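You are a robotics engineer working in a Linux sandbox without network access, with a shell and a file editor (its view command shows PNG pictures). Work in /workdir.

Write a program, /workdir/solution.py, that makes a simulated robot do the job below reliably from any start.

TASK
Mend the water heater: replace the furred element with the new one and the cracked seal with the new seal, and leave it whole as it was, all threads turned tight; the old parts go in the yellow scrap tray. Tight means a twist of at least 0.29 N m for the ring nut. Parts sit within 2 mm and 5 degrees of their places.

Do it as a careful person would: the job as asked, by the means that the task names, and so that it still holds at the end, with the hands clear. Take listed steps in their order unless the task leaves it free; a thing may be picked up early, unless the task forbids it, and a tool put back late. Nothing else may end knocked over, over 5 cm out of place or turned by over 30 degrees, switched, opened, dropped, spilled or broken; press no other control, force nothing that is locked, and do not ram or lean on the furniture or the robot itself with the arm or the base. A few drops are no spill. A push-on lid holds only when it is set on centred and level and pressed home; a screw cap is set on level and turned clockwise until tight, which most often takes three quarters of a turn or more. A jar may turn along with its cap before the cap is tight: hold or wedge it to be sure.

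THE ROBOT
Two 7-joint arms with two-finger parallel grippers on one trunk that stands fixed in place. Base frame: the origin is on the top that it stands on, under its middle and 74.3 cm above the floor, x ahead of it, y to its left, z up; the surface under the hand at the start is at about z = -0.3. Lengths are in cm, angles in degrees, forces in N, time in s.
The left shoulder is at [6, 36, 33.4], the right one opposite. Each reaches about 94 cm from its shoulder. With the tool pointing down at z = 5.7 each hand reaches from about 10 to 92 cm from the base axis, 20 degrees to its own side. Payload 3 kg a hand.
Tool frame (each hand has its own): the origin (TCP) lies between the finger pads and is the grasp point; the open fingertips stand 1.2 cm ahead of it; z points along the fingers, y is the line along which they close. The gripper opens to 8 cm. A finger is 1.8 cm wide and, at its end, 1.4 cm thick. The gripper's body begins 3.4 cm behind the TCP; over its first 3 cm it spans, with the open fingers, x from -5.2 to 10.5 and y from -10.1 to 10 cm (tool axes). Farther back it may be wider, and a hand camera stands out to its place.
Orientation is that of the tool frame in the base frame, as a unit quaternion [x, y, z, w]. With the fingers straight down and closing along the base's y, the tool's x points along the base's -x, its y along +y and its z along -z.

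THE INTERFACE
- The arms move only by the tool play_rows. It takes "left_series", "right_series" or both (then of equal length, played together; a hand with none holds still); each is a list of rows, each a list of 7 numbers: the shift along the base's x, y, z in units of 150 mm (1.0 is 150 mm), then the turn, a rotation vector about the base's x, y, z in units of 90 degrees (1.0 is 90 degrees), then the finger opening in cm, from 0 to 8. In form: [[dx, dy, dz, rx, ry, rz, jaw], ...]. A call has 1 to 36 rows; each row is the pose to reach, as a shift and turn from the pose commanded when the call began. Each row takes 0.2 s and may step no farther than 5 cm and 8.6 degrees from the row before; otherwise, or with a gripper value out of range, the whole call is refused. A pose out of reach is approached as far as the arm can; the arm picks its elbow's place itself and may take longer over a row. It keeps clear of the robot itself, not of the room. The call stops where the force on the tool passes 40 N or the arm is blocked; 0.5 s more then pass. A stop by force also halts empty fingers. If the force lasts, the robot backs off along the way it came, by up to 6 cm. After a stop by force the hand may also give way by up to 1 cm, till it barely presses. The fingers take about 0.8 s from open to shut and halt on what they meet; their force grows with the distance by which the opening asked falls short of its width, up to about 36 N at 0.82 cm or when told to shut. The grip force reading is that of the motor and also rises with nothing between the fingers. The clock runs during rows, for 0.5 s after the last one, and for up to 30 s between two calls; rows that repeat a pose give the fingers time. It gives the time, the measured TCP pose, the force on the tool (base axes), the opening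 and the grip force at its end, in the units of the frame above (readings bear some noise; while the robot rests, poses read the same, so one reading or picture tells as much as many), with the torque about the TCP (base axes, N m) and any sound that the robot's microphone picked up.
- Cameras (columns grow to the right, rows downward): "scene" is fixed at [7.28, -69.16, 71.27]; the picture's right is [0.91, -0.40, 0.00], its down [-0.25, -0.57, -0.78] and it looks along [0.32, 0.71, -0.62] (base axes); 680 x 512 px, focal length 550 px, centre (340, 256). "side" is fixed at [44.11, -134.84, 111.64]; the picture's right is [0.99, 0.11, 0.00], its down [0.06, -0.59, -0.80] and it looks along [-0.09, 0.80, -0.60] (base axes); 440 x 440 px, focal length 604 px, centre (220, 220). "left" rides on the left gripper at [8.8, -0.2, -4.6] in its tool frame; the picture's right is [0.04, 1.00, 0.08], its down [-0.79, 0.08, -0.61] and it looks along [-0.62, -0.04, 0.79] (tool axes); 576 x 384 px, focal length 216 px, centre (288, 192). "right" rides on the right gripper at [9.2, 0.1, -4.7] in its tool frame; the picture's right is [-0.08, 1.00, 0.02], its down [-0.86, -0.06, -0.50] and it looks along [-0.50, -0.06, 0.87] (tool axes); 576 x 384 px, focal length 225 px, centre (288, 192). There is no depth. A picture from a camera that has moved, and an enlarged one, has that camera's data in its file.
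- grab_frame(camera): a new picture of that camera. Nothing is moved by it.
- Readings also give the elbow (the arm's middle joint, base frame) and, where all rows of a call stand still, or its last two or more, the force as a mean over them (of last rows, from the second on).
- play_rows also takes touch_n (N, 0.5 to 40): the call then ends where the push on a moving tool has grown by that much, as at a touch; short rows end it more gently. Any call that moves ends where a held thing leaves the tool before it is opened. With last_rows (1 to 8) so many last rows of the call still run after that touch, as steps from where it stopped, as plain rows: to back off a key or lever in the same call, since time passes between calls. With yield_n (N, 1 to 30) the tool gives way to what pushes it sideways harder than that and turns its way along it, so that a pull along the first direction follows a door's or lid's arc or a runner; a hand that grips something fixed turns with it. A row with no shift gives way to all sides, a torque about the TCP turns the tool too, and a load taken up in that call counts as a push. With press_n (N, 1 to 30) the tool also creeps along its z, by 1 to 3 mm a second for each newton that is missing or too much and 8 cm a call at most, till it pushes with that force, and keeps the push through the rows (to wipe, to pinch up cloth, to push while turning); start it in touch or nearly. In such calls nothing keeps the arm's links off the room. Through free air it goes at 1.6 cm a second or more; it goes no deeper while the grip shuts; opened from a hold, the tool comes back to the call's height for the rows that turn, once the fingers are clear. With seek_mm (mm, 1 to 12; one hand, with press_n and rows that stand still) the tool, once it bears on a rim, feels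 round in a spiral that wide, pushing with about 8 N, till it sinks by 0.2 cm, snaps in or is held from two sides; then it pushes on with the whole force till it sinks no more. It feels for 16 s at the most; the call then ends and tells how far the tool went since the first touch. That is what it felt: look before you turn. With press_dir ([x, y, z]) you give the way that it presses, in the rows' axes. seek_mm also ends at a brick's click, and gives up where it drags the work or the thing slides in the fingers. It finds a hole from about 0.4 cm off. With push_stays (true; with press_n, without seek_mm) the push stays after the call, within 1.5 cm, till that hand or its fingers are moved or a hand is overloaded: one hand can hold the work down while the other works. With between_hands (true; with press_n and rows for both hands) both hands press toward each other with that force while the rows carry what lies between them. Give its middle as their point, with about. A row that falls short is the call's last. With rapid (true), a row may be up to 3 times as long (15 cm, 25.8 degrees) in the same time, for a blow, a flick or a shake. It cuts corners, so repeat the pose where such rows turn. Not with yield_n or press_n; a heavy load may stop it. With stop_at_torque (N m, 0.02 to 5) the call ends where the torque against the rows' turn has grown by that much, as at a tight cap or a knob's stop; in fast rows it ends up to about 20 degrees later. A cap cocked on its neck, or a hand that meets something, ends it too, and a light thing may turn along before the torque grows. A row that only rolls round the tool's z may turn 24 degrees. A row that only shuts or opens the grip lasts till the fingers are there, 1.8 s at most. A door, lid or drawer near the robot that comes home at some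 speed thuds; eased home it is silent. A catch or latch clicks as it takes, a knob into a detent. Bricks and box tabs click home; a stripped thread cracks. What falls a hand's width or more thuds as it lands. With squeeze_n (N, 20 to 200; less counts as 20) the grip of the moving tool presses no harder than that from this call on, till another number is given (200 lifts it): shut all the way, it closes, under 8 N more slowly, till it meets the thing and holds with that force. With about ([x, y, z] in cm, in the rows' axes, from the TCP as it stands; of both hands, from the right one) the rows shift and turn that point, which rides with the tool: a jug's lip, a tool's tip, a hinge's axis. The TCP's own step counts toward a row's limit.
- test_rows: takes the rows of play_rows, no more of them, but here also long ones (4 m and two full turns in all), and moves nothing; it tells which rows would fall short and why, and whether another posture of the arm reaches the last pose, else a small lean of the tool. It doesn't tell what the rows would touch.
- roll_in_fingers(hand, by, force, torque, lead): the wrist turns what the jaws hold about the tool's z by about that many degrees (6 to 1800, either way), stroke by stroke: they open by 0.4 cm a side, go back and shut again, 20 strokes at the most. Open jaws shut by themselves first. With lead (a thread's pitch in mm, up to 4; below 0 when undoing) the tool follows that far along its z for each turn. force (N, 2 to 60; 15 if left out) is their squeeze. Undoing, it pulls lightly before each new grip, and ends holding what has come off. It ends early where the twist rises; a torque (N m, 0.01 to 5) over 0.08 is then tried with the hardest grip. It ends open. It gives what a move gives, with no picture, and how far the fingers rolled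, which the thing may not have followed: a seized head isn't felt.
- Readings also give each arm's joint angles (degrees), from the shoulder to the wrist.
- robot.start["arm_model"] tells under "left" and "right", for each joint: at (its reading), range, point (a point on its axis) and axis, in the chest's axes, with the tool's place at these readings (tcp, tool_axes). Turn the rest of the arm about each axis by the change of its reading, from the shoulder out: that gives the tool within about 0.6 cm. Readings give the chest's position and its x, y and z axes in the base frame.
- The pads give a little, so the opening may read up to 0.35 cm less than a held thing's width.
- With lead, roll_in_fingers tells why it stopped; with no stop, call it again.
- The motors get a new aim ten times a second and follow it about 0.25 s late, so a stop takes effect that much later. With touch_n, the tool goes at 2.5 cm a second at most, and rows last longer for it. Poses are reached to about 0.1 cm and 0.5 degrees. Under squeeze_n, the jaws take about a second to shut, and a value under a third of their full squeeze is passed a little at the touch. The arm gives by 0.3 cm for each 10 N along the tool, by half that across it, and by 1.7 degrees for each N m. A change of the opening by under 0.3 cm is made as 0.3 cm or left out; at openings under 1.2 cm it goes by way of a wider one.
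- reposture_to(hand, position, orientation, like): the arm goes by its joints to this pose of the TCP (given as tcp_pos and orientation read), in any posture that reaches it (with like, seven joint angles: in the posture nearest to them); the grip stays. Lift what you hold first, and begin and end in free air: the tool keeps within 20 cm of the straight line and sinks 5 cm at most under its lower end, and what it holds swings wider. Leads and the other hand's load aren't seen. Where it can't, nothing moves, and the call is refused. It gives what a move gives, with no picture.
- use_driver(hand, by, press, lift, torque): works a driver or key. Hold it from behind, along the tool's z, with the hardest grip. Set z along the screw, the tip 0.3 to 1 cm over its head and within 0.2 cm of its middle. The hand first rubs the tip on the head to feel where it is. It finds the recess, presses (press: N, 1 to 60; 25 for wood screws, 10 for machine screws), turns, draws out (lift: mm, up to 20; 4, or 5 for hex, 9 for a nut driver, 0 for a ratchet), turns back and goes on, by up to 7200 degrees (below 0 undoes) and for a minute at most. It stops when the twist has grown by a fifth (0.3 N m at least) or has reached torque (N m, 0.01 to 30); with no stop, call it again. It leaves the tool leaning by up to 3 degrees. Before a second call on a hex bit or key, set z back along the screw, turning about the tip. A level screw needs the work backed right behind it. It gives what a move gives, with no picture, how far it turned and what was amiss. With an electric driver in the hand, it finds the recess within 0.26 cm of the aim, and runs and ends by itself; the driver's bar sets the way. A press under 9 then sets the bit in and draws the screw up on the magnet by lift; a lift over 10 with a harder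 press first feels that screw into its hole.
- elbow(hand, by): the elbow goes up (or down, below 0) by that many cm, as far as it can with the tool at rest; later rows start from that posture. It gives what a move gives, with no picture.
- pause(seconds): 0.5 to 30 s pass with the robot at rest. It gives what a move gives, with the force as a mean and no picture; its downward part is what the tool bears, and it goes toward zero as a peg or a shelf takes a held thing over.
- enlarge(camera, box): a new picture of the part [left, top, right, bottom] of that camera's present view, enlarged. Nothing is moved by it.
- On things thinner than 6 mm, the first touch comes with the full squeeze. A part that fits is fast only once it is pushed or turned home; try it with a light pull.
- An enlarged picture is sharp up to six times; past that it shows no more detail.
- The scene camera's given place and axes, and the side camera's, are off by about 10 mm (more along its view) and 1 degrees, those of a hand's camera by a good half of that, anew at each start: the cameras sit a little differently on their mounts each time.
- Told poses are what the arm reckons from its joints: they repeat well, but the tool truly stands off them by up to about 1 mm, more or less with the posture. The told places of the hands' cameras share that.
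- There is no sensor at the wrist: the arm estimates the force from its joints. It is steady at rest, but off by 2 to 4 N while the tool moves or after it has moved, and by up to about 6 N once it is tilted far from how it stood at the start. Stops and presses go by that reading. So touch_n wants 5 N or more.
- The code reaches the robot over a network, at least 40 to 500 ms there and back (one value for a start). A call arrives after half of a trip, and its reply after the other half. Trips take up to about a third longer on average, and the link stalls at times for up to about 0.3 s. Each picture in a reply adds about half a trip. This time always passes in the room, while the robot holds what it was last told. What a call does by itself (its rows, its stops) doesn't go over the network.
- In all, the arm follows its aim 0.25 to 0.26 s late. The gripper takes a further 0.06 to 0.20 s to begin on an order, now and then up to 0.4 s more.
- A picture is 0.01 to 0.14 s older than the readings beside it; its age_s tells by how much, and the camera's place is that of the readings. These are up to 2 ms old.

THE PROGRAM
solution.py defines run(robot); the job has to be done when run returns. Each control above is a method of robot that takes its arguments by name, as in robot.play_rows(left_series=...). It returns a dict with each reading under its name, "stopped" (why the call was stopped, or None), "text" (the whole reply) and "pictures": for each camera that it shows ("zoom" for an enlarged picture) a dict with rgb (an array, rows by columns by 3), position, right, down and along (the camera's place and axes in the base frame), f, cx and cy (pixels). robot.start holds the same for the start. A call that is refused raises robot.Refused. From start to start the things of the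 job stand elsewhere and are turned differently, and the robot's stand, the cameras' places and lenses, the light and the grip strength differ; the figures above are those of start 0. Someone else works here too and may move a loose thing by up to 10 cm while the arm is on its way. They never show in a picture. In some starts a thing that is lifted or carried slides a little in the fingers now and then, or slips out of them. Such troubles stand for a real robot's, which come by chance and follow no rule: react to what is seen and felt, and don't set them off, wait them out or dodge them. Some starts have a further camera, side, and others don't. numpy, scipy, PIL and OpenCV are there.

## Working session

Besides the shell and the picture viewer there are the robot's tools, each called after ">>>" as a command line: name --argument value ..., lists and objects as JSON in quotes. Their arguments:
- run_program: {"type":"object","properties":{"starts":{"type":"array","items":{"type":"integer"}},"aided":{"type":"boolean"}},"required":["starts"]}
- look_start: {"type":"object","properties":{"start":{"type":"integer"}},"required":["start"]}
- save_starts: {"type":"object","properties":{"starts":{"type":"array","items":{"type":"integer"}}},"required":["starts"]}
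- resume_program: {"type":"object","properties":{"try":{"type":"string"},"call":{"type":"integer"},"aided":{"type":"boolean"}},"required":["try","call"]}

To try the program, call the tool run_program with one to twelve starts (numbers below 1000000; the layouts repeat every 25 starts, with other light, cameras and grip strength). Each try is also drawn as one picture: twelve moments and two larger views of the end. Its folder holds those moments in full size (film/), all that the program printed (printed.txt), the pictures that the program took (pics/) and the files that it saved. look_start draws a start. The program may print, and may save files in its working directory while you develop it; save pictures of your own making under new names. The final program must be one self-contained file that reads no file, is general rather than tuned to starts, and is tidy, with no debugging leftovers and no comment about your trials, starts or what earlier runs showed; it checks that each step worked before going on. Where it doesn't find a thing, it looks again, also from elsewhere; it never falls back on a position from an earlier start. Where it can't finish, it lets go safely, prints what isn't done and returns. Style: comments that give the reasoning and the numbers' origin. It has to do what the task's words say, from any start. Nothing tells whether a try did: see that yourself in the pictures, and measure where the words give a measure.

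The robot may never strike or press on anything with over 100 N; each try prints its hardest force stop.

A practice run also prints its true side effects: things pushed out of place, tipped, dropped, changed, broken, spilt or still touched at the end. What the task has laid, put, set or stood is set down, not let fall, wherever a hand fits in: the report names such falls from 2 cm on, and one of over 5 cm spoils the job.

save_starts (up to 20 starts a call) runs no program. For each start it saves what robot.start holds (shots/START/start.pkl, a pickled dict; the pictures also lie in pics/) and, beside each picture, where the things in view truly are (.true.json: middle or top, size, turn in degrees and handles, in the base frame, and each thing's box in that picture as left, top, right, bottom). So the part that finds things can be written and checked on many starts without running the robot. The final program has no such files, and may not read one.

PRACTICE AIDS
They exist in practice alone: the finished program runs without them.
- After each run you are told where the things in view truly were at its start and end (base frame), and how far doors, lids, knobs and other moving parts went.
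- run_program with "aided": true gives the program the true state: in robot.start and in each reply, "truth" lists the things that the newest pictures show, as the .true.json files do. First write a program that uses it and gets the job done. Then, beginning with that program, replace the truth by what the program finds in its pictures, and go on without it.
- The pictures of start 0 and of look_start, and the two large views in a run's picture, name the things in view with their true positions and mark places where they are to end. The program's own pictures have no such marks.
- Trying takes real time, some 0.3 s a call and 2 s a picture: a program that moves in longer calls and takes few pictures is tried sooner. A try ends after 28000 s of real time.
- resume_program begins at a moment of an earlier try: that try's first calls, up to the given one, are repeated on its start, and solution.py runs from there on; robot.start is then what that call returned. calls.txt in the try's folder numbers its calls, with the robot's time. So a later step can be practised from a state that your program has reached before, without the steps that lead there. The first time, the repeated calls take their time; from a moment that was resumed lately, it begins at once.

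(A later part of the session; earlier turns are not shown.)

```bash
cd /workdir && grep -v "^\[[0-9 ]*\]       [rl] " runs/028_start104/log.txt | cut -c1-200; grep "^\[[0-9 ]*\]       [rl] " runs/028_start104/log.txt | sed -n 22,50p | cut -c1-170
```

```text
[0 1] == find the heater and the parts
[21 10]   heater [0.48 0.85 0.54 0.47 0.44 0.57 0.49 0.52 0.54 0.55]
[21 10]   saw#3 heater  [33.23  2.84  0.34] lean 0.0 yaw -4.8 s 1.068 [0.86 0.8  0.87 0.85] ERR [0.03 0.04 0.75] tilt 0 dyaw 0.2
[21 12]   find leaflet 12 [(0.97, [53.0, 35.0, 0.0]), (0.92, [54.0, 36.0, 0.0]), (0.73, [50.0, 36.0, 0.0])]
[21 12]   saw#3 leaflet  [53.41 34.87  0.34] lean 0.0 yaw -4.7 s 1.069 [0.65 1.   0.97 0.94] ERR [  0.15   0.02 -13.76] tilt 0 dyaw 0.3
[21 12]   find wall 20 [(0.86, [69.0, -37.0, 0.0]), (0.82, [69.0, -42.0, 0.0]), (0.82, [70.0, -25.0, 0.0])]
[21 12]   saw#3 wall  [ 69.17 -37.01   0.34] lean 0.0 yaw -3.7 s 1.000 [0.74 0.89 0.   0.96] 
[39 12]   saw#5 heater  [33.31  2.96  0.26] lean 0.0 yaw -4.9 s 1.070 [0.93 0.94] ERR [0.11 0.16 0.68] tilt 0 dyaw 0.1
[45 13]   saw#6 heater  [33.24  2.91 -0.07] lean 0.0 yaw -4.9 s 1.070 [0.93 0.94 0.9 ] ERR [0.04 0.11 0.35] tilt 0 dyaw 0.1
[49 13]   saw#7 heater  [33.21  2.84 -0.26] lean 0.0 yaw -5.2 s 1.066 [0.91 0.95 0.9  0.92] ERR [0.01 0.04 0.12] tilt 0 dyaw -0.2
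[53 13]   saw#8 heater  [33.21  2.85 -0.26] lean 0.0 yaw -5.2 s 1.066 [0.91 0.94 0.91 0.93 0.91] ERR [0.01 0.05 0.12] tilt 0 dyaw -0.2
[56 14]   saw#9 heater  [33.22  2.85 -0.31] lean 0.0 yaw -5.2 s 1.067 [0.91 0.94 0.91 0.93 0.9  0.94] ERR [0.02 0.05 0.09] tilt 0 dyaw -0.2
[59 14]   saw#10 heater  [33.21  2.85 -0.29] lean 0.0 yaw -5.1 s 1.066 [0.91 0.94 0.91 0.93 0.9  0.94 0.92] ERR [0.01 0.05 0.09] tilt 0 dyaw -0.1
[59 14]   saw#10 furred element pins [33.21  2.85  4.31] lean 0.0 yaw -5.0 s 1.066 [0.98 0.97 0.98 1.   0.98 1.   1.  ] ERR [ 0.01  0.05 -0.23] tilt 0 dyaw 0.0
[59 14]   survey 4 ['scrap tray', 'element stand', 'new seal', 'new element']
[59 15]   find scrap tray 12 [(0.99, [36.0, 23.0, -0.0]), (0.99, [36.0, 23.0, -0.0]), (0.91, [36.0, 22.0, -0.0])]
[59 15]   saw#10 scrap tray  [36.16 22.6  -0.29] lean 0.0 yaw 173.4 s 0.935 [0.93 1.   1.   0.97] ERR [ 0.46 -0.1  -1.49] tilt 0 dyaw -0.6
[59 16]   find element stand 12 [(0.94, [35.0, -12.0, -0.0]), (0.52, [22.0, 6.0, -0.0]), (0.46, [31.0, 19.0, -0.0])]
[59 16]   saw#10 element stand  [ 34.56 -12.16  -0.29] lean 0.0 yaw -0.0 s 1.055 [0.92 0.94 0.95 0.93] ERR [-0.04  0.04 -4.69] tilt 0 dyaw 21.0
[59 17]   find new seal 12 [(0.89, [21.0, 5.0, -1.0]), (0.77, [32.0, -28.0, -0.0]), (0.53, [3.0, -23.0, -0.0])]
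[59 17]     zoom 0.0
[59 17]     zoom 0.31
[59 24]   find new seal 12 [(0.82, [21.0, 5.0, -0.0]), (0.82, [21.0, 5.0, -0.0]), (0.82, [21.0, 5.0, -0.0])]
[59 24]     zoom 0.0
[59 24]     zoom 0.0
[59 30]   find new seal 12 [(0.84, [66.0, -54.0, 2.0]), (0.78, [67.0, -36.0, 2.0]), (0.78, [21.0, 5.0, 0.0])]
[59 30]     zoom 0.0
[59 30]     zoom 0.15
[59 32]   find new element 12 [(0.9, [32.0, -29.0, -0.0]), (0.62, [35.0, -7.0, 0.0]), (0.62, [22.0, 6.0, -1.0])]
[59 32]     zoom 0.9
[59 32]   saw#17 new element  [ 31.88 -28.8   -0.37] lean 0.2 yaw 0.0 s 1.066 [0.88 0.91 0.87 0.87 0.9 ] ERR [-0.14  0.   -0.31] tilt 0 dyaw 61.0
[84 32]   survey 5 ['new seal']
[84 33]   find new seal 12 [(0.84, [21.0, 5.0, -1.0]), (0.65, [32.0, -12.0, -0.0]), (0.53, [40.0, 17.0, 0.0])]
[84 33]     zoom 0.83
[84 33]   saw#19 new seal  [21.03  5.16 -0.72] lean 3.5 yaw 0.0 s 1.066 [0.76 0.8  0.82 0.8  0.83] ERR [ 0.22  0.28 -0.44] tilt 0 dyaw 76.0
[84 33] == take the ring nut off
[90 33]   survey 1 []
[98 34]   go right [33.2  2.8 14.1] [145.0, array([0., 0., 0.])] cost 0.4 (0, 0)
[100 34]   saw#21 ring nut  [33.18  2.86 10.6 ] lean 1.2 yaw -5.1 s 1.066 [0.79] ERR [-0.    0.03  0.07] tilt 0 dyaw -0.1
[101 34]   saw#22 ring nut  [33.18  2.87 10.56] lean 1.4 yaw -5.1 s 1.066 [0.73 0.67] ERR [-0.01  0.04  0.03] tilt 0 dyaw -0.1
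[208 35]   saw#23 ring nut  [33.18  2.89 20.86] lean 0.3 yaw -5.1 s 1.066 [1.] ERR [-0.03 -0.01 -0.07] tilt 0 dyaw -62.1
[208 35]    in hand [-0.    0.02  0.  ] [-0.1  0.3 -0. ]
[213 35]   go right [54.2 -0.2  3.2] [75.0, array([ 0., -0., -0.])] cost 2.2 None
[215 35]   saw#24 ring nut  [54.26 -0.16  2.78] lean 0.3 yaw -140.2 s 1.066 [0.88] ERR [ 0.05  0.03 -0.05] tilt 0 dyaw -62.2
[215 35]    in hand [-0.02 -0.01 -0.05] [ 0.  -0.3  0. ]
[216 35]   saw#25 ring nut  [54.2  -0.2   0.42] lean 0.3 yaw -140.1 s 1.066 [0.91] ERR [-0.01 -0.01 -0.01] tilt 0 dyaw -62.1
[216 35]    in hand [ 0.02 -0.03 -0.02] [ 0. -0.  0.]
[219 35]    lower True 0.01
[223 35]   saw#26 ring nut  [55.07 -0.39 -0.31] lean 0.6 yaw -140.0 s 1.066 [0.94] ERR [ 0.08  0.03 -0.04] tilt 0 dyaw -62.0
[223 35] == put the furred element in the tray
[227 35]   survey 1 []
[234 38]   go right [33.2  2.8 15.3] [100.0, array([-0., -0., -0.])] cost 0.0 (0, 0)
[236 38]   saw#28 furred element  [33.25  2.78  4.31] lean 0.3 yaw -5.0 s 1.066 [0.9] ERR [ 0.02 -0.   -0.23] tilt 0 dyaw 0.0
[238 38]   saw#29 furred element  [33.21  2.72  4.31] lean 0.5 yaw -5.0 s 1.066 [0.89 0.86] ERR [-0.   -0.03 -0.23] tilt 0 dyaw 0.0
[238 38]   saw#29 furred element pins [33.21  2.72  4.31] lean 0.5 yaw -4.5 s 1.066 [0.97 0.92] ERR [-0.   -0.03 -0.23] tilt 0 dyaw 0.5
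[240 38]    lower False 0.02
[247 38]   saw#30 furred element  [33.15  2.84 14.69] lean 0.3 yaw -4.5 s 1.066 [0.92] ERR [-0.07  0.06 -0.25] tilt 0 dyaw 0.5
[247 38]    in hand [-0.09 -0.02  0.02] [ 0.3 -0.3 -0. ]
[252 40]   go right [31.8 25.2 11.1] [118.0, array([-0.,  0.,  0.])] cost 1.2 None
[252 40]   survey 1 []
[254 40]   saw#32 furred element  [31.81 25.33  3.16] lean 0.1 yaw 13.1 s 1.066 [0.9] ERR [ 0.01  0.02 -0.28] tilt 0 dyaw 0.1
[254 40]    in hand [-0.01 -0.03 -0.  ] [-0.  -0.2 -0. ]
[255 40]   saw#33 furred element  [31.73 25.22  0.81] lean 0.1 yaw 13.6 s 1.066 [0.92] ERR [ 0.03  0.01 -0.33] tilt 0 dyaw -0.4
[255 40]    in hand [0.04 0.02 0.02] [0.  0.2 0. ]
[259 40]    lower True -0.08
[263 40]   saw#34 furred element  [31.82 25.28  0.06] lean 0.3 yaw 13.4 s 1.066 [0.95] ERR [-0.    0.   -0.27] tilt 0 dyaw 0.4
[263 40] == put the cracked seal in the tray
[268 40]   survey 1 ['furred element']
[270 40]   survey 2 []
Stopped: no hand can get at the cracked seal. Not done: put the cracked seal in the tray; fit the new seal; fit the new element; screw the ring nut on tight.
[289 58] end
[99 34]       r [33.23, 2.87, 23.07] F [0.7, 1.9, 3.1] T 0.29 gap 8.0 0.1 [ 23  -5  32 140   4  44 -93] []   [0 0 0]
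[100 34]       r [33.23, 2.8, 23.06] F [1.5, 2.3, 1.4] T 0.2 gap 8.0 0.1 [ 23  -5  32 140   4  44 -93] []   [-0.02 -0.02 -0.01]
[101 34]       r [33.17, 2.79, 17.57] F [0.0, 3.2, 3.5] T 0.18 gap 8.0 0.0 [ 23   2  32 143  -1  35 -89] []   [-0.02 -0.01 -5.52]
[103 34]       r [33.16, 2.79, 17.57] F [-0.3, 3.3, 3.4] T 0.19 gap 7.2 0.2 [ 23   2  32 143  -1  35 -89] []   [0 0 0]
[108 34]       r [33.21, 2.82, 17.57] F [0.0, 1.0, 1.8] T 0.23 gap 7.2 0.0 [ 28   3  27 142  -2  36  67] []   [0.05 0.06 0.  ]
[109 34]       r [33.27, 2.91, 14.0] F [1.8, 3.6, 2.8] T 0.18 gap 7.2 0.0 [ 28   8  26 143  -7  30  70] []   [ 0.    0.03 -3.56]
[110 34]       r [33.26, 2.85, 13.99] F [0.8, -0.8, 2.2] T 0.2 gap 6.15 23.8 [ 28   8  26 142  -6  30  70] []   [0 0 0]
[115 34]       r [33.08, 2.78, 14.17] F [-5.2, -2.8, 5.0] T 0.01 gap 6.15 23.3 [  -3   13   56  142  -20   32 -141] []   [0.   0.   0.18]
[116 34]       r [33.08, 2.78, 14.17] F [-2.2, -2.6, 3.0] T 0.07 gap 6.15 23.4 [  -3   13   56  142  -20   32 -141] [8] the force on the tool   [-0.   0.   0.8]
[118 34]       r [33.07, 2.78, 14.16] F [0.8, 2.4, 2.5] T 0.07 gap 7.25 0.0 [  -3   13   56  142  -20   32 -141] []   [0 0 0]
[123 34]       r [33.37, 2.94, 14.21] F [1.4, 4.1, 1.0] T 0.03 gap 7.25 0.1 [ 22   9  32 142  -9  32  17] []   [0.11 0.05 0.  ]
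[125 34]       r [33.41, 2.95, 14.22] F [0.2, 2.4, 2.1] T 0.05 gap 7.25 0.1 [ 28   8  26 142  -6  31  70] []   [ 0.04  0.02 -0.  ]
[126 34]       r [33.19, 2.85, 14.11] F [0.6, 3.1, 1.8] T 0.21 gap 7.25 0.1 [ 28   8  26 143  -7  30  70] []   [-0.2  -0.1  -0.03]
[128 34]       r [33.18, 2.83, 14.11] F [1.0, 2.9, 2.0] T 0.2 gap 6.0 24.2 [ 28   8  26 143  -7  30  70] []   [0 0 0]
[133 34]       r [33.15, 2.83, 14.32] F [2.5, 3.6, -2.6] T 0.19 gap 6.0 24.3 [  -1   12   54  142  -18   32 -142] []   [0.   0.   0.18]
[134 34]       r [33.15, 2.83, 14.32] F [1.9, 2.5, 0.7] T 0.16 gap 6.0 23.4 [  -1   12   54  142  -18   32 -142] [8] the force on the tool   [ 0.  -0.   0.8]
[136 34]       r [33.14, 2.82, 14.19] F [0.9, 4.1, 0.3] T 0.21 gap 7.2 0.0 [  -1   12   54  142  -18   32 -142] []   [0 0 0]
[141 34]       r [33.23, 2.88, 14.21] F [-0.3, 2.3, 2.0] T 0.38 gap 7.2 0.1 [ 22   8  32 142  -8  31  16] []   [ 0.05  0.02 -0.  ]
[143 34]       r [33.31, 2.89, 14.19] F [1.3, 2.6, 2.8] T 0.23 gap 7.2 0.0 [ 29   8  26 142  -6  30  70] []   [0.02 0.01 0.  ]
[144 34]       r [33.19, 2.88, 14.37] F [0.9, 2.0, 2.6] T 0.13 gap 7.2 0.1 [ 28   7  26 142  -6  31  69] []   [-0.1  -0.04  0.18]
[146 34]       r [33.19, 2.84, 14.36] F [1.0, 1.8, 2.0] T 0.1 gap 6.17 23.7 [ 28   7  26 142  -6  31  70] []   [0 0 0]
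[150 34]       r [33.16, 2.81, 14.58] F [1.5, 1.1, 1.1] T 0.04 gap 6.17 23.8 [   4   10   50  142  -15   32 -144] []   [0.   0.   0.18]
[151 34]       r [33.16, 2.81, 14.58] F [1.3, 1.5, 0.8] T 0.1 gap 6.17 24.0 [   4   10   50  142  -15   32 -144] [8] the force on the tool   [0.  0.  0.8]
[153 34]       r [33.15, 2.81, 14.57] F [1.6, 1.3, 1.3] T 0.11 gap 7.28 0.1 [   4   10   50  142  -15   32 -144] []   [0 0 0]
[158 34]       r [33.19, 2.93, 14.53] F [0.7, 1.6, 2.3] T 0.14 gap 7.28 0.2 [ 24   8  30 142  -7  31  15] []   [ 0.05  0.03 -0.  ]
[160 34]       r [33.23, 2.89, 14.53] F [1.4, 2.5, 1.8] T 0.26 gap 7.28 0.1 [ 29   7  25 142  -6  31  69] []   [0.02 0.01 0.  ]
[161 34]       r [33.24, 2.87, 14.64] F [1.4, 2.7, 1.5] T 0.1 gap 7.28 0.0 [ 30   7  25 142  -6  31  70] []   [-0.02 -0.04  0.03]
[163 34]       r [33.23, 2.82, 14.62] F [1.9, 3.1, 1.8] T 0.11 gap 6.15 24.0 [ 30   7  25 142  -6  31  70] []   [0 0 0]
[167 34]       r [33.14, 2.81, 14.83] F [-1.4, 0.8, 3.6] T 0.14 gap 6.15 23.8 [   6    9   48  142  -12   32 -146] []   [0.   0.   0.18]
```

```bash
cd /workdir && wc -l dev/src/* && cat dev/src/a_geom.py dev/src/b_motion.py
```

```text
   127 dev/src/a_geom.py
   198 dev/src/b_motion.py
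   263 dev/src/c_vision.py
    61 dev/src/d_things.py
    29 dev/src/dev_head.py
     9 dev/src/dev_tail.py
   241 dev/src/e_bench.py
   251 dev/src/f_pilot.py
   328 dev/src/g_job.py
   222 dev/src/stub_job.py
     1 dev/src/stub_known.py
  1730 total
import contextlib
import functools
import heapq
import itertools
from collections import namedtuple

import cv2
import numpy as np
from scipy.spatial.transform import Rotation


class Setback(Exception):
    """A step went wrong in a way that a new look and another attempt may cure."""


class GiveUp(Exception):
    """The job cannot be finished."""


# ----------------------------------------------------------------------------
# Geometry. Lengths are in cm and angles in degrees. A pose is a 4 x 4 matrix;
# a frame is a pose that also enlarges a thing's model to its true size.
# ----------------------------------------------------------------------------

X, Y, Z = np.eye(3)


def shift(offset):
    pose = np.eye(4)
    pose[:3, 3] = offset
    return pose


def turn(vector):
    """The turn about a vector by its length in degrees."""
    pose = np.eye(4)
    pose[:3, :3] = Rotation.from_rotvec(vector, degrees=True).as_matrix()
    return pose


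def grown(size):
    """The enlargement by one factor, or by one for each axis."""
    return np.diag(np.r_[np.ones(3) * size, 1])


def turn_between(start, end):
    """The rotation vector, in base axes, that takes one pose's axes to another's."""
    return Rotation.from_matrix(end[:3, :3] @ start[:3, :3].T).as_rotvec(degrees=True)


def carry(pose, points):
    return points @ pose[:3, :3].T + pose[:3, 3]


def place_of(pose):
    return pose[:3, 3].copy()


def length(vectors):
    return np.linalg.norm(vectors, axis=-1)


def unit(vectors):
    return vectors / np.maximum(length(vectors), 1e-9)[..., None]


def heading(vector):
    return np.degrees(np.arctan2(vector[1], vector[0]))


def lean(pose):
    """The angle between a pose's z axis and the vertical."""
    return np.degrees(np.arctan2(length(pose[:2, 2]), pose[2, 2]))


def wrap(angle, period=360):
    return (angle + period / 2) % period - period / 2


def pointing_down(place, yaw=0.0, tilt=0.0):
    """A tool pose. Tilt is about the closing line and raises the camera's side."""
    return shift(place) @ turn(yaw * Z) @ turn((180 + tilt) * Y)


def box_points(low, high, spacing=1.5):
    """Points all over the faces of a box."""
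    ticks = [np.linspace(a, b, int(np.ceil(abs(b - a) / spacing)) + 1) for a, b in zip(low, high)]
    points = np.array(list(itertools.product(*ticks)))
    return points[(np.isclose(points, low) | np.isclose(points, high)).any(axis=1)]


def spokes(count):
    """Unit vectors spread evenly round the z axis."""
    angles = np.arange(count) * 2 * np.pi / count
    return np.c_[np.cos(angles), np.sin(angles), np.zeros(count)]


class Solid:
    """A convex body, given by the outward normals and offsets of its faces."""

    def __init__(self, normals, offsets):
        self.normals, self.offsets = np.array(normals, float), np.array(offsets, float)

    @classmethod
    def box(cls, low, high):
        return cls(np.r_[-np.eye(3), np.eye(3)], np.r_[-np.array(low), high])

    @classmethod
    def drum(cls, radius, bottom, top):
        return cls(np.r_[spokes(16), [-Z, Z]], [radius] * 16 + [-bottom, top])

    def at(self, frame):
        normals = self.normals @ np.linalg.inv(frame[:3, :3])
        return Solid(unit(normals), (self.offsets + normals @ frame[:3, 3]) / length(normals))

    def distance(self, points):
        """How far points lie outside; near corners it errs on the safe side."""
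        return (points @ self.normals.T - self.offsets).max(axis=-1)

    def hides(self, eye, points, skin):
        """Which points the body, grown by skin, hides from an eye."""
        room = self.offsets + skin - self.normals @ eye
        rate = (points - eye) @ self.normals.T
        crossing = room / np.where(np.abs(rate) < 1e-9, 1e-9, rate)
        enters = np.where(rate < 0, crossing, 0).max(axis=1, initial=0)
        leaves = np.where(rate >= 0, crossing, 1).min(axis=1, initial=1)
        return enters < leaves


# ----------------------------------------------------------------------------
# The arms
# ----------------------------------------------------------------------------

ROW_CM, ROW_DEGREES = 15.0, 90.0  # the units of play_rows
FINGERTIP = 1.2                   # the fingertips stand this far ahead of the TCP
TOUCH_N = 6.0                     # clear of the 2 to 4 N that the force is off in motion


class Arm:
    """One arm: its readings, its kinematics, its bulk and checked moves."""

    def __init__(self, robot, name):
        self.robot, self.name = robot, name
        start = robot.start
        self.read(start)
        self.jaw = min(8.0, self.gap)
        self.parked = self.calibrated = False

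        model = start['arm_model'][name]
        chest = shift(start['chest position'])
        chest[:3, :3] = np.transpose(start['chest axes'])
        tool = shift(model['tcp'])
        tool[:3, :3] = np.transpose(model['tool_axes'])
        self.model_tool = chest @ tool
        self.model_joints = np.array(model['at'])
        self.joint_points = carry(chest, np.array(model['point']))
        self.joint_axes = unit(np.array(model['axis']) @ chest[:3, :3].T)
        self.joint_ranges = np.array(model['range'])
        self.shoulder = self.joint_points[0]
        # The tool's yaw, counted from the arm's heading, at the middle of the last joint's range.
        self.easy_yaw = -self.joint_ranges[6].mean() * self.joint_axes[0, 2]

        self.mount = np.linalg.inv(self.pose) @ camera_pose(start['pictures'][name])
        self.camera_error = np.eye(4)  # the camera's true pose in its told frame, once calibrated
        self.body_points = np.concatenate([box_points(*box) for box in self.body_boxes()])

    def read(self, reply):
        self.pose = shift(reply[self.name + '_tcp_pos'])
        self.pose[:3, :3] = Rotation.from_quat(reply[self.name + '_orientation']).as_matrix()
        self.gap = reply[self.name + '_finger_gap']
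        self.force = np.array(reply[self.name + '_force'])
        self.twist = reply[self.name + '_ft_torque'][2]
        self.joints = np.array(reply[self.name + '_joint angles'])

    # -- kinematics ----------------------------------------------------------

    def forward(self, joints):
        """For many postures: the tool poses, and a point on and the axis of each joint."""
        moved = np.tile(np.eye(4), (len(joints), 1, 1))
        points, axes = [], []
        for angles, point, axis in zip((joints - self.model_joints).T, self.joint_points, self.joint_axes):
            points.append(moved[:, :3, :3] @ point + moved[:, :3, 3])
            axes.append(moved[:, :3, :3] @ axis)
            step = np.tile(np.eye(4), (len(joints), 1, 1))
            step[:, :3, :3] = Rotation.from_rotvec(np.outer(angles, axis), degrees=True).as_matrix()
            step[:, :3, 3] = point - step[:, :3, :3] @ point
            moved = moved @ step
        return moved @ self.model_tool, np.stack(points, 1), np.stack(axes, 1)

    def postures(self, poses):
        """Elbow-up postures for tool poses: joint angles, joint places, degrees left to the limits."""
        poses = np.array(poses)
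        joints = np.tile([0.0, 20, 0, 120, 0, 40, 0], (len(poses), 1))  # half stretched, tool down
        sense = self.joint_axes[0, 2]
        for row, pose in zip(joints, poses):
            bearing = heading(place_of(pose) - self.shoulder)
            row[0], row[6] = sense * bearing, sense * (bearing - self.yaw_and_swing(pose)[0])
        free = [0, 1, 3, 4, 5, 6]  # the third joint stays at zero, which keeps the elbow up
        for _ in range(15):
            tools, points, axes = self.forward(joints)
            spin = Rotation.from_matrix(poses[:, :3, :3] @ tools[:, :3, :3].transpose(0, 2, 1)).as_rotvec()
            # A radian counts as 30 cm, about a link's length.
            error = np.c_[(poses[:, :3, 3] - tools[:, :3, 3]) / 30, spin]
            rates = np.concatenate([np.cross(axes, tools[:, None, :3, 3] - points) / 30, axes], 2)[:, free]
            step = np.linalg.solve(rates @ rates.transpose(0, 2, 1) + 1e-3 * np.eye(6), rates @ error[..., None])
            joints[:, free] += np.degrees(np.clip(step[..., 0], -0.5, 0.5))
        spare = np.minimum(joints - self.joint_ranges[:, 0], self.joint_ranges[:, 1] - joints)
        return joints, points, np.where(length(error) < 0.01, spare.min(axis=1), -99)

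    def middle_yaw(self, place):
        """The yaw of a tool that points down at a place, at the middle of the wrist's range."""
        return heading(place - self.shoulder) + self.easy_yaw

    def yaw_and_swing(self, pose):
        """A tool pose as a yaw, unwrapped into the wrist's range, and a swing off the vertical."""
        quaternion = Rotation.from_matrix((pose @ turn(-180 * Y))[:3, :3]).as_quat()
        middle = self.middle_yaw(place_of(pose))
        yaw = middle + wrap(2 * np.degrees(np.arctan2(quaternion[2], quaternion[3])) - middle)
        level = pointing_down(place_of(pose), yaw)
        return yaw, level[:3, :3].T @ turn_between(level, pose)

    # -- bulk ----------------------------------------------------------------

    @staticmethod
    def finger_boxes(opening):
        """Each finger's tip, as the robot's data give it, and its cranked shank."""
        half = opening / 2
        right = [((-0.9, half, -0.7), (0.9, half + 1.4, FINGERTIP)),
                 ((-1.1, half + 0.3, -3.4), (1.1, half + 2.7, -0.3))]
        return right + [((a[0], -b[1], a[2]), (b[0], -a[1], b[2])) for a, b in right]

    @staticmethod
    @functools.cache
    def finger_points(opening):
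        return np.concatenate([box_points(*box, spacing=0.8) for box in Arm.finger_boxes(opening)])

    def body_boxes(self):
        """Gripper body, side box, camera, its bracket and the wrist, as seen from the side."""
        lens = place_of(self.mount)
        return [((-2.2, -10.3, -14), (2.2, 10.3, -3.4)),
                ((-5.2, -1.8, -8), (-2.2, 1.8, -4.4)),
                (lens + (-1.9, -1.6, -3.5), lens + (2.0, 1.6, 0.4)),
                ((2.2, -0.6, -9.6), (7.5, 0.6, -6.6)),
                ((-4.2, -4.2, -29), (4.2, 4.2, -11))]

    # -- moves ---------------------------------------------------------------

    def path(self, start, end, pace):
        """Poses from start to end, at most pace apart. They swing round the shoulder,
        so that the arm never has to fold up more on the way than at either end."""
        def unpack(pose):
            offset = place_of(pose) - self.shoulder
            yaw, swing = self.yaw_and_swing(pose)
            return np.r_[length(offset[:2]), heading(offset), offset[2], yaw, swing]

        first, last = unpack(start), unpack(end)
        if length(place_of(end) - place_of(start)) < 20 and length(turn_between(start, end)) < 20:
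            last[3] = first[3] + wrap(last[3] - first[3])  # a small move never goes the long way round
        change = last - first
        travel = length(change[:3] * (1, np.radians(max(first[0], last[0])), 1))
        count = int(max(travel / pace, (abs(change[3]) + length(change[4:])) / 8.0)) + 1  # 8.6 degrees a row
        poses = []
        for share in np.arange(1, count + 1) / count:
            now = first + share * change
            place = self.shoulder + carry(turn(now[1] * Z), np.array([now[0], 0, now[2]]))
            poses.append(pointing_down(place, now[3]) @ turn(now[4:]))
        return poses

    def rows(self, start, poses):
        return [[*(place_of(pose) - place_of(start)) / ROW_CM, *turn_between(start, pose) / ROW_DEGREES, self.jaw]
                for pose in poses]

    def play(self, rows, **options):
        """Plays rows. Returns whether a stop that was asked for ended them; other stops are setbacks."""
        reply = self.robot.play_rows(**{self.name + '_series': np.array(rows, float).tolist()}, **options)
        self.read(reply)
        self.parked = False
        stop = reply['stopped']
        LOG(self, rows, options, reply)  # DEV
        if stop and 'asked' not in stop:
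            raise Setback(stop.split(';')[0])
        if 'out of reach' in reply['text']:
            raise Setback('a pose was out of reach')
        return bool(stop)

    def follow(self, poses, **options):
        """Goes through poses, in calls short enough to keep each turn under 180 degrees."""
        start = self.pose
        for index in range(0, len(poses), 21):
            part = poses[index:index + 21]
            if self.play(self.rows(start, part + part[-1:]), **options):  # the repeated row lets it settle
                return True
            start = part[-1]
        return False

    def move(self, pose, pace=3.0, **options):
        return self.follow(self.path(self.pose, pose, pace), **options)

    def rise(self, height, pace=2.0, **options):
        return self.move(shift(height * Z) @ self.pose, pace, **options)

    def can_follow(self, poses):
        """Asks the robot, which also knows its own body, whether the poses are in reach."""
        stride = len(poses) // 36 + 1
        rows = self.rows(self.pose, poses[::-1][::stride][::-1])
        answer = self.robot.test_rows(**{self.name + '_series': np.array(rows, float).tolist()})
        if 'fall short' in answer['text']: DBG('   test', self.name, np.round(place_of(poses[-1]), 1), answer['text'][answer['text'].find('('):][:150])  # DEV
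        return 'fall short' not in answer['text']

    def set_jaw(self, opening, **options):
        self.jaw = float(np.clip(opening, 0, 8))
        self.play([[0, 0, 0, 0, 0, 0, self.jaw]] * 3, **options)

    def roll(self, angle, pace, lead=0.0, **options):
        """Turns about the vertical through the TCP, rising by lead for each turn anticlockwise."""
        count = int(np.ceil(abs(angle) / pace))
        angles = np.arange(1, count + 1) * angle / count
        return self.play([[0, 0, lead * a / 360 / ROW_CM, 0, 0, a / ROW_DEGREES, self.jaw] for a in angles], **options)


def camera_pose(picture):
    pose = shift(picture['position'])
    axes = np.array([picture['right'], picture['down'], picture['along']]).T
    pose[:3, :3] = Rotation.from_matrix(axes).as_matrix()
    return pose
```

```bash
cd /workdir && cat dev/src/c_vision.py dev/src/d_things.py
```

```text
# ----------------------------------------------------------------------------
# Seeing. Colours change too much from bench to bench to rely on, so things are
# found and measured by laying the edges of their shapes over the pictures.
# ----------------------------------------------------------------------------

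SHARP, ROUGH = 0.02, 0.08  # how far a real edge strays from its model: turned, or faceted or wound
FAINT_SLOPE = 4.0          # grey levels a pixel; grain and the mottling of the bench stay below it


class Lathe:
    """A body of revolution. Each corner of its section is (radius, height, rim, side):
    the tolerances of the rim there and of the side up to the next corner, 0 if unused."""

    CELL = 0.04  # the grain of the section's bitmap, which tells what the body hides

    def __init__(self, corners, offset=(0, 0, 0)):
        self.corners, self.offset = np.array(corners, float), np.array(offset, float)
        cells = np.round(self.corners[:, :2] / self.CELL).astype(np.int32) + (0, 1)
        self.section = np.zeros(cells.max(axis=0)[::-1] + 2, np.uint8)
        cv2.fillPoly(self.section, [cells], 1)

    def raised(self, height):
        return Lathe(self.corners, self.offset + height * Z)

    def edges(self, eye, spacing):
        """Rows of point, tangent and tolerance along the rims and the two skylines."""
        eye = eye - self.offset
        rows = [np.zeros((0, 7))]
        for (radius, height, rim, side), (radius2, height2, _, _) in zip(self.corners, np.roll(self.corners, -1, 0)):
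            if rim:
                out = spokes(max(8, int(2 * np.pi * radius / spacing)))
                rows.append(np.c_[out * radius + height * Z, np.cross(Z, out), np.full(len(out), rim)])
            if side:
                # The line of sight grazes the side where the side's normal is square to it.
                slope = (radius2 - radius) / (height2 - height)
                cosine = (radius + slope * (eye[2] - height)) / max(length(eye[:2]), 1e-6)
                for sign in (-1, 1) if abs(cosine) < 1 else ():
                    out = turn((heading(eye) + sign * np.degrees(np.arccos(cosine))) * Z)[:3, 0]
                    rows.append(straight_edge(out * radius + height * Z, out * radius2 + height2 * Z, spacing, side))
        return np.concatenate(rows) + np.r_[self.offset, 0, 0, 0, 0]

    def hides(self, eye, points):
        steps = np.geomspace(0.25, 14, 32)[:, None, None]
        along = points - self.offset + steps * unit(eye - points)
        rows, columns = self.section.shape
        row = np.clip(np.round(along[..., 2] / self.CELL).astype(int) + 1, 0, rows - 1)
        # Two cells further out, so that a skyline is not hidden by the side it grazes.
        column = np.clip(np.round(length(along[..., :2]) / self.CELL).astype(int), 0, columns - 1)
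        return (self.section[row, column] & self.section[row, np.minimum(column + 2, columns - 1)]).any(axis=0)


def straight_edge(start, end, spacing, tolerance):
    start, end = np.array(start, float), np.array(end, float)
    count = max(1, round(length(end - start) / spacing))
    shares = (np.arange(count)[:, None] + 0.5) / count
    return np.c_[start + shares * (end - start), np.tile(np.r_[unit(end - start), tolerance], (count, 1))]


class Shape:
    """What a thing shows of itself: turned bodies, chains of straight edges, and blocks that hide some."""

    def __init__(self, lathes=(), chains=(), blocks=(), spacing=0.3, tolerance=2 * SHARP):
        self.lathes, self.blocks, self.spacing = lathes, blocks, spacing
        self.lines = [straight_edge(a, b, 2 * spacing, tolerance) for chain in chains for a, b in zip(chain, chain[1:])]

    def outline(self, eye):
        """Points, tangents and tolerances of the edges in sight of an eye, all in the shape's own frame."""
        rows = np.concatenate(self.lines + [lathe.edges(eye, self.spacing) for lathe in self.lathes])
        for lathe in self.lathes:
            rows = rows[~lathe.hides(eye, rows[:, :3])]
        for block in self.blocks:
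            rows = rows[~block.hides(eye, rows[:, :3], -0.1)]
        rows = rows[length(np.cross(rows[:, 3:6], unit(eye - rows[:, :3]))) > 0.3]  # not seen end on
        return rows[:, :3], rows[:, 3:6], rows[:, 6]


class View:
    """A picture of a hand's camera. Its pose follows what is learnt about the camera's seat."""

    def __init__(self, arm, picture):
        self.arm, self.told, self.gap = arm, camera_pose(picture), arm.gap
        self.focal = picture['f']
        self.centre = np.array([picture['cx'], picture['cy']]) - 0.5  # to array indices
        self.image = cv2.GaussianBlur(np.float32(picture['rgb']), (0, 0), 0.9)
        self.fields = {}
        SNAP(self, picture)  # DEV
        self.free = np.zeros(self.image.shape[:2], np.uint8)
        self.free[3:-3, 3:-3] = 1
        to_camera = np.linalg.inv(arm.mount @ arm.camera_error)
        for box in arm.finger_boxes(arm.gap) + [((-2.2, -10.3, -4.5), (2.2, 10.3, -3.4))]:
            corners = self.pixels(carry(to_camera, box_points(*box, spacing=99)))
            cv2.fillConvexPoly(self.free, cv2.convexHull(np.int32(corners)), 0)

    @property
    def pose(self):
        return self.told @ self.arm.camera_error

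    def pixels(self, points):
        """The picture's column and row for points in the camera's frame."""
        return self.centre + self.focal * points[..., :2] / np.maximum(points[..., 2:], 0.5)

    def at(self, layer, pixels):
        height, width = self.free.shape
        return layer[np.clip(pixels[..., 1] + 0.5, 0, height - 1).astype(np.intp),
                     np.clip(pixels[..., 0] + 0.5, 0, width - 1).astype(np.intp)]

    def edge_field(self, slack):
        """For each pixel a vector that tells how surely an edge runs within slack pixels (its length,
        under 1) and which way (half its angle). Clutter averages out to nothing in it."""
        level = max(0, round(2 * np.log2(max(slack, 0.1))) + 1)
        if level not in self.fields:
            slope = (cv2.Sobel(self.image, cv2.CV_32F, 1, 0) + 1j * cv2.Sobel(self.image, cv2.CV_32F, 0, 1)) / 8
            field = (slope ** 2).sum(axis=2)
            field = field / (np.abs(field) + FAINT_SLOPE ** 2) * self.free
            if level:
                spread = 2 ** (level / 2 - 1)
                field = cv2.GaussianBlur(field.real, (0, 0), spread) + 1j * cv2.GaussianBlur(field.imag, (0, 0), spread)
                field *= np.hypot(1, spread / 1.8)  # an edge is a ridge about 1.8 px wide; keep its height
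                field /= np.maximum(1, np.abs(field))
            self.fields[level] = np.float32(np.dstack([field.real, field.imag]))
        return self.fields[level]

    def trace(self, shape, to_camera):
        """A shape's outline: own points, the same in the camera's frame, normals in the picture, tolerances."""
        own, tangents, tolerances = shape.outline(place_of(np.linalg.inv(to_camera)))
        points = carry(to_camera, own)
        along = unit(self.pixels(carry(to_camera, own + 0.05 * tangents)) - self.pixels(points))
        return own, points, along[:, ::-1] * (1, -1), tolerances

    def nearest_edges(self, pixels, normals, reach):
        """Looks along each normal, up to reach pixels: the offset of the likeliest edge and its strength."""
        steps = np.linspace(-1, 1, 33)
        tangents = normals[:, ::-1] * (1, -1)
        profile = 0
        for aside in (-2, 0, 2):
            spots = (pixels + aside * tangents)[:, None] + (reach[:, None] * steps)[..., None] * normals[:, None]
            profile = profile + cv2.remap(self.image, np.float32(spots), None, cv2.INTER_CUBIC,
                                          borderMode=cv2.BORDER_REPLICATE) / 3
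        slope = length(profile[:, 4:] - profile[:, :-4]) / (reach[:, None] / 4)
        left, middle, right = slope[:, :-2], slope[:, 1:-1], slope[:, 2:]
        strength = middle ** 2 / (middle ** 2 + FAINT_SLOPE ** 2) * ((middle > left) & (middle >= right))
        best = np.arange(len(pixels)), np.argmax(strength * middle ** 0.3 * np.exp(-1.5 * steps[3:-3] ** 2), axis=1)
        crest = (right - left)[best] / np.maximum(2 * (2 * middle - left - right)[best], 1e-6)
        return (steps[3:-3][best[1]] + np.clip(crest, -0.5, 0.5) / 16) * reach, strength[best]


def look(arm, shape=None, frame=None):
    """A new picture from a hand's camera, enlarged round a shape if one is given."""
    if shape is None:
        return View(arm, arm.robot.grab_frame(camera=arm.name)['pictures'][arm.name])
    lens = arm.robot.start['pictures'][arm.name]
    whole = np.array(lens['rgb'].shape[1::-1])
    to_camera = np.linalg.inv(arm.pose @ arm.mount @ arm.camera_error) @ frame
    points = carry(to_camera, shape.outline(place_of(np.linalg.inv(to_camera)))[0])
    points = np.r_[points + (1.2, 1.2, 0), points - (1.2, 1.2, 0)]  # it may not be quite where it is thought to be
    pixels = (lens['cx'], lens['cy']) + lens['f'] * points[:, :2] / np.maximum(points[:, 2:], 1)
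    half = whole / 2 * np.clip((np.ptp(pixels, axis=0) / whole).max(), 1 / 5, 0.99)  # sharp up to six times
    middle = np.clip((pixels.min(axis=0) + pixels.max(axis=0)) / 2, half, whole - half)
    box = np.r_[middle - half, middle + half].astype(int).tolist()
    return View(arm, arm.robot.enlarge(camera=arm.name, box=box)['pictures']['zoom'])


def mostly(scores):
    """The mean of the views' scores, leaving out one view in three, which may be blocked."""
    return np.sort(scores, axis=0)[len(scores) // 3:].mean(axis=0)


def match(shape, frame, views, offsets, slack):
    """For each offset of a frame, how well the shape's edges lie on the views', from 0 to 1."""
    scores = []
    for view in views:
        from_base = np.linalg.inv(view.pose)
        _, points, normals, _ = view.trace(shape, from_base @ frame)
        stride = len(points) // 100 + 1
        points, normals = points[::stride], normals[::stride]
        x, y, depth = np.float32(points.T)[:, None] + np.float32(from_base[:3, :3] @ offsets.T)[..., None]
        spread = np.float32(view.focal) / np.maximum(depth, 0.5)
        pixels = x * spread + np.float32(view.centre[0]), y * spread + np.float32(view.centre[1])
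        field = cv2.remap(view.edge_field(slack * float(spread.mean())), *pixels, cv2.INTER_NEAREST)
        doubled = (normals @ (1, 1j)) ** 2
        agreement = field.reshape(len(offsets), -1) @ np.float32(np.c_[doubled.real, doubled.imag]).ravel()
        seen = cv2.remap(view.free, *pixels, cv2.INTER_NEAREST).sum(axis=1)
        scores.append(agreement / np.maximum(seen, 0.6 * len(points)))
    return mostly(scores)


def sweep(shape, frames, views, reach, step, taken=()):
    """Slides each frame over a level square, except into solids that are taken.
    Returns each one at its best place, the best first, without near repeats."""
    ticks = np.arange(-round(reach / step), round(reach / step) + 1) * step
    square = np.array([(x, y, 0) for x in ticks for y in ticks])
    found = []
    for frame in frames:
        offsets = square
        for solid in taken:
            if solid.distance(place_of(frame)) < 1.5 * reach:
                offsets = offsets[solid.distance(place_of(frame) + offsets + 0.8 * Z) > 0]
        if len(offsets):
            scores = match(shape, frame, views, offsets, step)
            found.append((scores.max(), shift(offsets[scores.argmax()]) @ frame))
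    best = []
    for _, frame in sorted(found, key=lambda entry: -entry[0])[:100]:
        if all(length((frame - other)[:3, 3]) > 2 or length((frame - other)[:3, 1]) > 0.5 for other in best):
            best.append(frame)
    return best


class Sight:
    """The points of a shape's outline in one view, each paired with the likeliest edge within reach of it."""

    def __init__(self, view, shape, to_camera, reach):
        own, points, normals, tolerances = view.trace(shape, to_camera)
        pixels, grain = view.pixels(points), np.maximum(points[:, 2], 1) / view.focal
        tolerances = np.hypot(tolerances, 0.5 * grain)
        offsets, strengths = view.nearest_edges(pixels, normals, np.maximum((reach + tolerances) / grain, 3))
        seen = view.at(view.free, pixels) > 0
        self.view, self.count = view, len(own)
        self.own, self.edges = own[seen], (pixels + offsets[:, None] * normals)[seen]
        self.normals = (normals * grain[:, None])[seen]
        self.strengths, self.tolerances = strengths[seen], tolerances[seen]

    def misses(self, to_camera):
        return ((self.view.pixels(carry(to_camera, self.own)) - self.edges) * self.normals).sum(axis=1)

    def share(self, to_camera):
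        """A glimpse proves little, so the share is never taken of less than half the outline."""
        found = (np.abs(self.misses(to_camera)) < 2 * self.tolerances) & (self.strengths > 0.35)
        return found.sum() / max(len(found), self.count / 2)


def fit(shape, views, to_cameras, spreads, reaches):
    """Adjusts numbers, each expected within its spread of zero, till the outline lies on the edges.

    to_cameras(numbers) gives the shape's pose in each view's camera frame. Edges are sought anew within
    each of the reaches. Returns the numbers and, for each view, the share of the outline that found its edge.
    """
    steps = np.diag(spreads)[np.nonzero(spreads)]
    amounts = np.zeros(len(steps))
    for reach in reaches:
        sights = [Sight(view, shape, to_camera, reach) for view, to_camera in zip(views, to_cameras(amounts @ steps))]

        def misses(trial):
            return np.concatenate([sight.misses(pose) for sight, pose in zip(sights, to_cameras(trial @ steps))])

        miss = misses(amounts)
        rates = np.array([misses(amounts + 0.01 * one) - miss for one in np.eye(len(steps))]).T / 0.01
        strengths = np.concatenate([sight.strengths for sight in sights])
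        scale = np.hypot(np.concatenate([sight.tolerances for sight in sights]), reach / 4)
        change = np.zeros(len(steps))
        for _ in range(4):
            # Stray edges fade out; neighbouring points err alike, so about eight count as one.
            weights = strengths / scale ** 2 / (1 + ((miss + rates @ change) / scale) ** 2) / 8
            change = np.linalg.solve(rates.T * weights @ rates + np.eye(len(steps)), -rates.T * weights @ miss - amounts)
        amounts = amounts + change
    numbers = amounts @ steps
    return numbers, np.array([sight.share(pose) for sight, pose in zip(sights, to_cameras(numbers))])


def nudged(pose, numbers, pivot=0.0):
    """The pose shifted by numbers[:3], and turned by numbers[3:6] in its own axes about a point on its z axis."""
    return shift(numbers[:3]) @ pose @ shift(pivot * Z) @ turn(numbers[3:6]) @ shift(-pivot * Z)


# ----------------------------------------------------------------------------
# The shapes of the things, triangulated from close pictures. They give
# proportions only: sizes and places are measured when the job is done. Each
# part's frame is at the middle of its foot, with z along its axis.
# ----------------------------------------------------------------------------

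NUT_BODY = Lathe([(2.5, 0, SHARP, 0), (2.91, 0, ROUGH, ROUGH), (2.91, 3.05, 0, 0), (2.82, 3.13, 2 * SHARP, 0),
                  (1.5, 3.13, SHARP, 0), (1.5, 2.64, 0, 0), (2.5, 2.64, 0, 0)])
SEAL_BODY = Lathe([(1.96, 0.13, SHARP, 0), (2.08, 0, 0, 0), (2.38, 0, SHARP, SHARP), (2.38, 0.9, SHARP, 0),
                   (2.08, 0.9, SHARP, 0), (1.96, 0.77, 0, 0)])
COIL = Lathe([(0, 0.27, 0, 0), (1.53, 0.27, ROUGH, ROUGH), (1.56, 7.91, 0, 0), (0, 7.91, 0, 0)])
FLANGE = Lathe([(0, 7.91, 0, 0), (2.3, 7.91, SHARP, SHARP), (2.28, 8.43, SHARP, 0), (0, 8.43, 0, 0)])
HEAD = Lathe([(0, 8.44, 0, 0), (1.37, 8.44, SHARP, SHARP), (1.37, 11.16, SHARP, 0), (1.17, 11.37, SHARP, 0),
              (0, 11.37, 0, 0)])
PINS = [Lathe([(0, 11.37, 0, 0), (0.19, 11.37, SHARP, SHARP), (0.18, 11.88, SHARP, 0), (0, 11.88, 0, 0)], side * Y)
        for side in (-0.62, 0.62)]
TANK = Lathe([(1.77, 0.65, 0, 0), (2.38, 0.65, 0, 2 * SHARP), (2.38, 9.8, 0, 0), (1.77, 9.8, 0, 0)])
NECK = Lathe([(1.77, 9.8, 0, 0), (2.45, 9.8, 2 * SHARP, SHARP), (2.44, 11.22, 2 * SHARP, 0), (2.34, 11.32, 0, 0),
              (1.94, 11.32, 0, 0), (1.77, 11.63, SHARP, 0)])

# How high above the bench each part's foot sits in the whole heater.
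SEAL_SEAT, ELEMENT_SEAT, NUT_SEAT = 11.32, 4.31, 10.22
CASING = [((6.9, -7.59, 0), (7.26, 7.59, 13.1)), ((4.12, -7.59, 0), (7.26, -7.3, 13.1)),
          ((4.12, 7.3, 0), (7.26, 7.59, 13.1))]


def heater_shape(*lathes):
    plate_top = [(x, y, 0.65) for x, y in ((7, -8.58), (-4.46, -8.58), (-4.46, 8.58), (7, 8.58))]
    casing_top = [(x, y, 13.1) for x, y in ((4.12, -7.59), (7.26, -7.59), (7.26, 7.59), (4.12, 7.59))]
    return Shape([TANK, *lathes], [plate_top, casing_top], [Solid.box(*box) for box in CASING])


WHOLE_HEATER = heater_shape(NUT_BODY.raised(NUT_SEAT), HEAD.raised(ELEMENT_SEAT))
HEATER_SOLIDS = [Solid.box((-4.46, -8.58, 0), (8.0, 8.58, 0.65)),   # plate
                 Solid.box((4.12, -7.59, 0), (7.26, 7.59, 13.1)),   # casing
                 Solid.box((-0.8, -6.8, 0), (5.0, 6.8, 9.0)),       # pipes
                 Solid.drum(2.5, 0, SEAL_SEAT), Solid.drum(1.9, 0, 11.63)]

STAND = Shape([Lathe([(0, 0, 0, 0), (4.02, 0, 0, 0), (4.02, 0.62, 2 * SHARP, 0), (0, 0.62, 0, 0)]),
               Lathe([(1.8, 8.3, 0, 0), (2.6, 8.3, 0, 0), (2.6, 8.92, 2 * SHARP, 0), (1.8, 8.92, 2 * SHARP, 0)])],
              spacing=0.6)
STAND_SOLIDS = [Solid.drum(4.1, 0, 0.7), Solid.drum(2.8, 0, 9.0)]

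TRAY_HALF, TRAY_RIM, TRAY_FLOOR = np.array([9.5, 8.5]), 3.0, 0.4
TRAY = Shape(chains=[[(*TRAY_HALF * corner, TRAY_RIM) for corner in ((1, 1), (-1, 1), (-1, -1), (1, -1), (1, 1))]],
             spacing=0.5, tolerance=2 * ROUGH)
TRAY_SOLIDS = [Solid.box((*-TRAY_HALF, 0), (*TRAY_HALF, TRAY_FLOOR))] + [
    Solid.box(low, (*TRAY_HALF, TRAY_RIM)).at(turn(yaw * Z))
    for low in ((8.6, -8.5, 0), (-9.5, 7.6, 0)) for yaw in (0, 180)]

# The leaflet leans back on an easel; its frame is at the middle of its lower edge.
LEAFLET = Shape(chains=[[(0, -21.3, 0.3), (0, 21.3, 0.3), (15.3, 21.3, 27), (15.3, -21.3, 27), (0, -21.3, 0.3)]],
                spacing=1.2, tolerance=3 * ROUGH)
LEAFLET_SOLIDS = [Solid([unit(np.array([-27, 0, 15.3])), X, Y, -Y, Z], [0.8, 19.6, 21.8, 21.8, 27.5])]

WALL_FOOT = Shape(chains=[[(0, -25, 0), (0, 25, 0)]], spacing=1.0)
ROBOT_SOLIDS = [Solid.drum(6, -2, 10), Solid.drum(4, -2, 100)] + [
    solid.at(shift((6, side, 0))) for side in (-36, 36)
    for solid in (Solid.drum(8, -2, 25), Solid.box((-12, -10.5, -2), (10.5, 10.5, 1)))]
```

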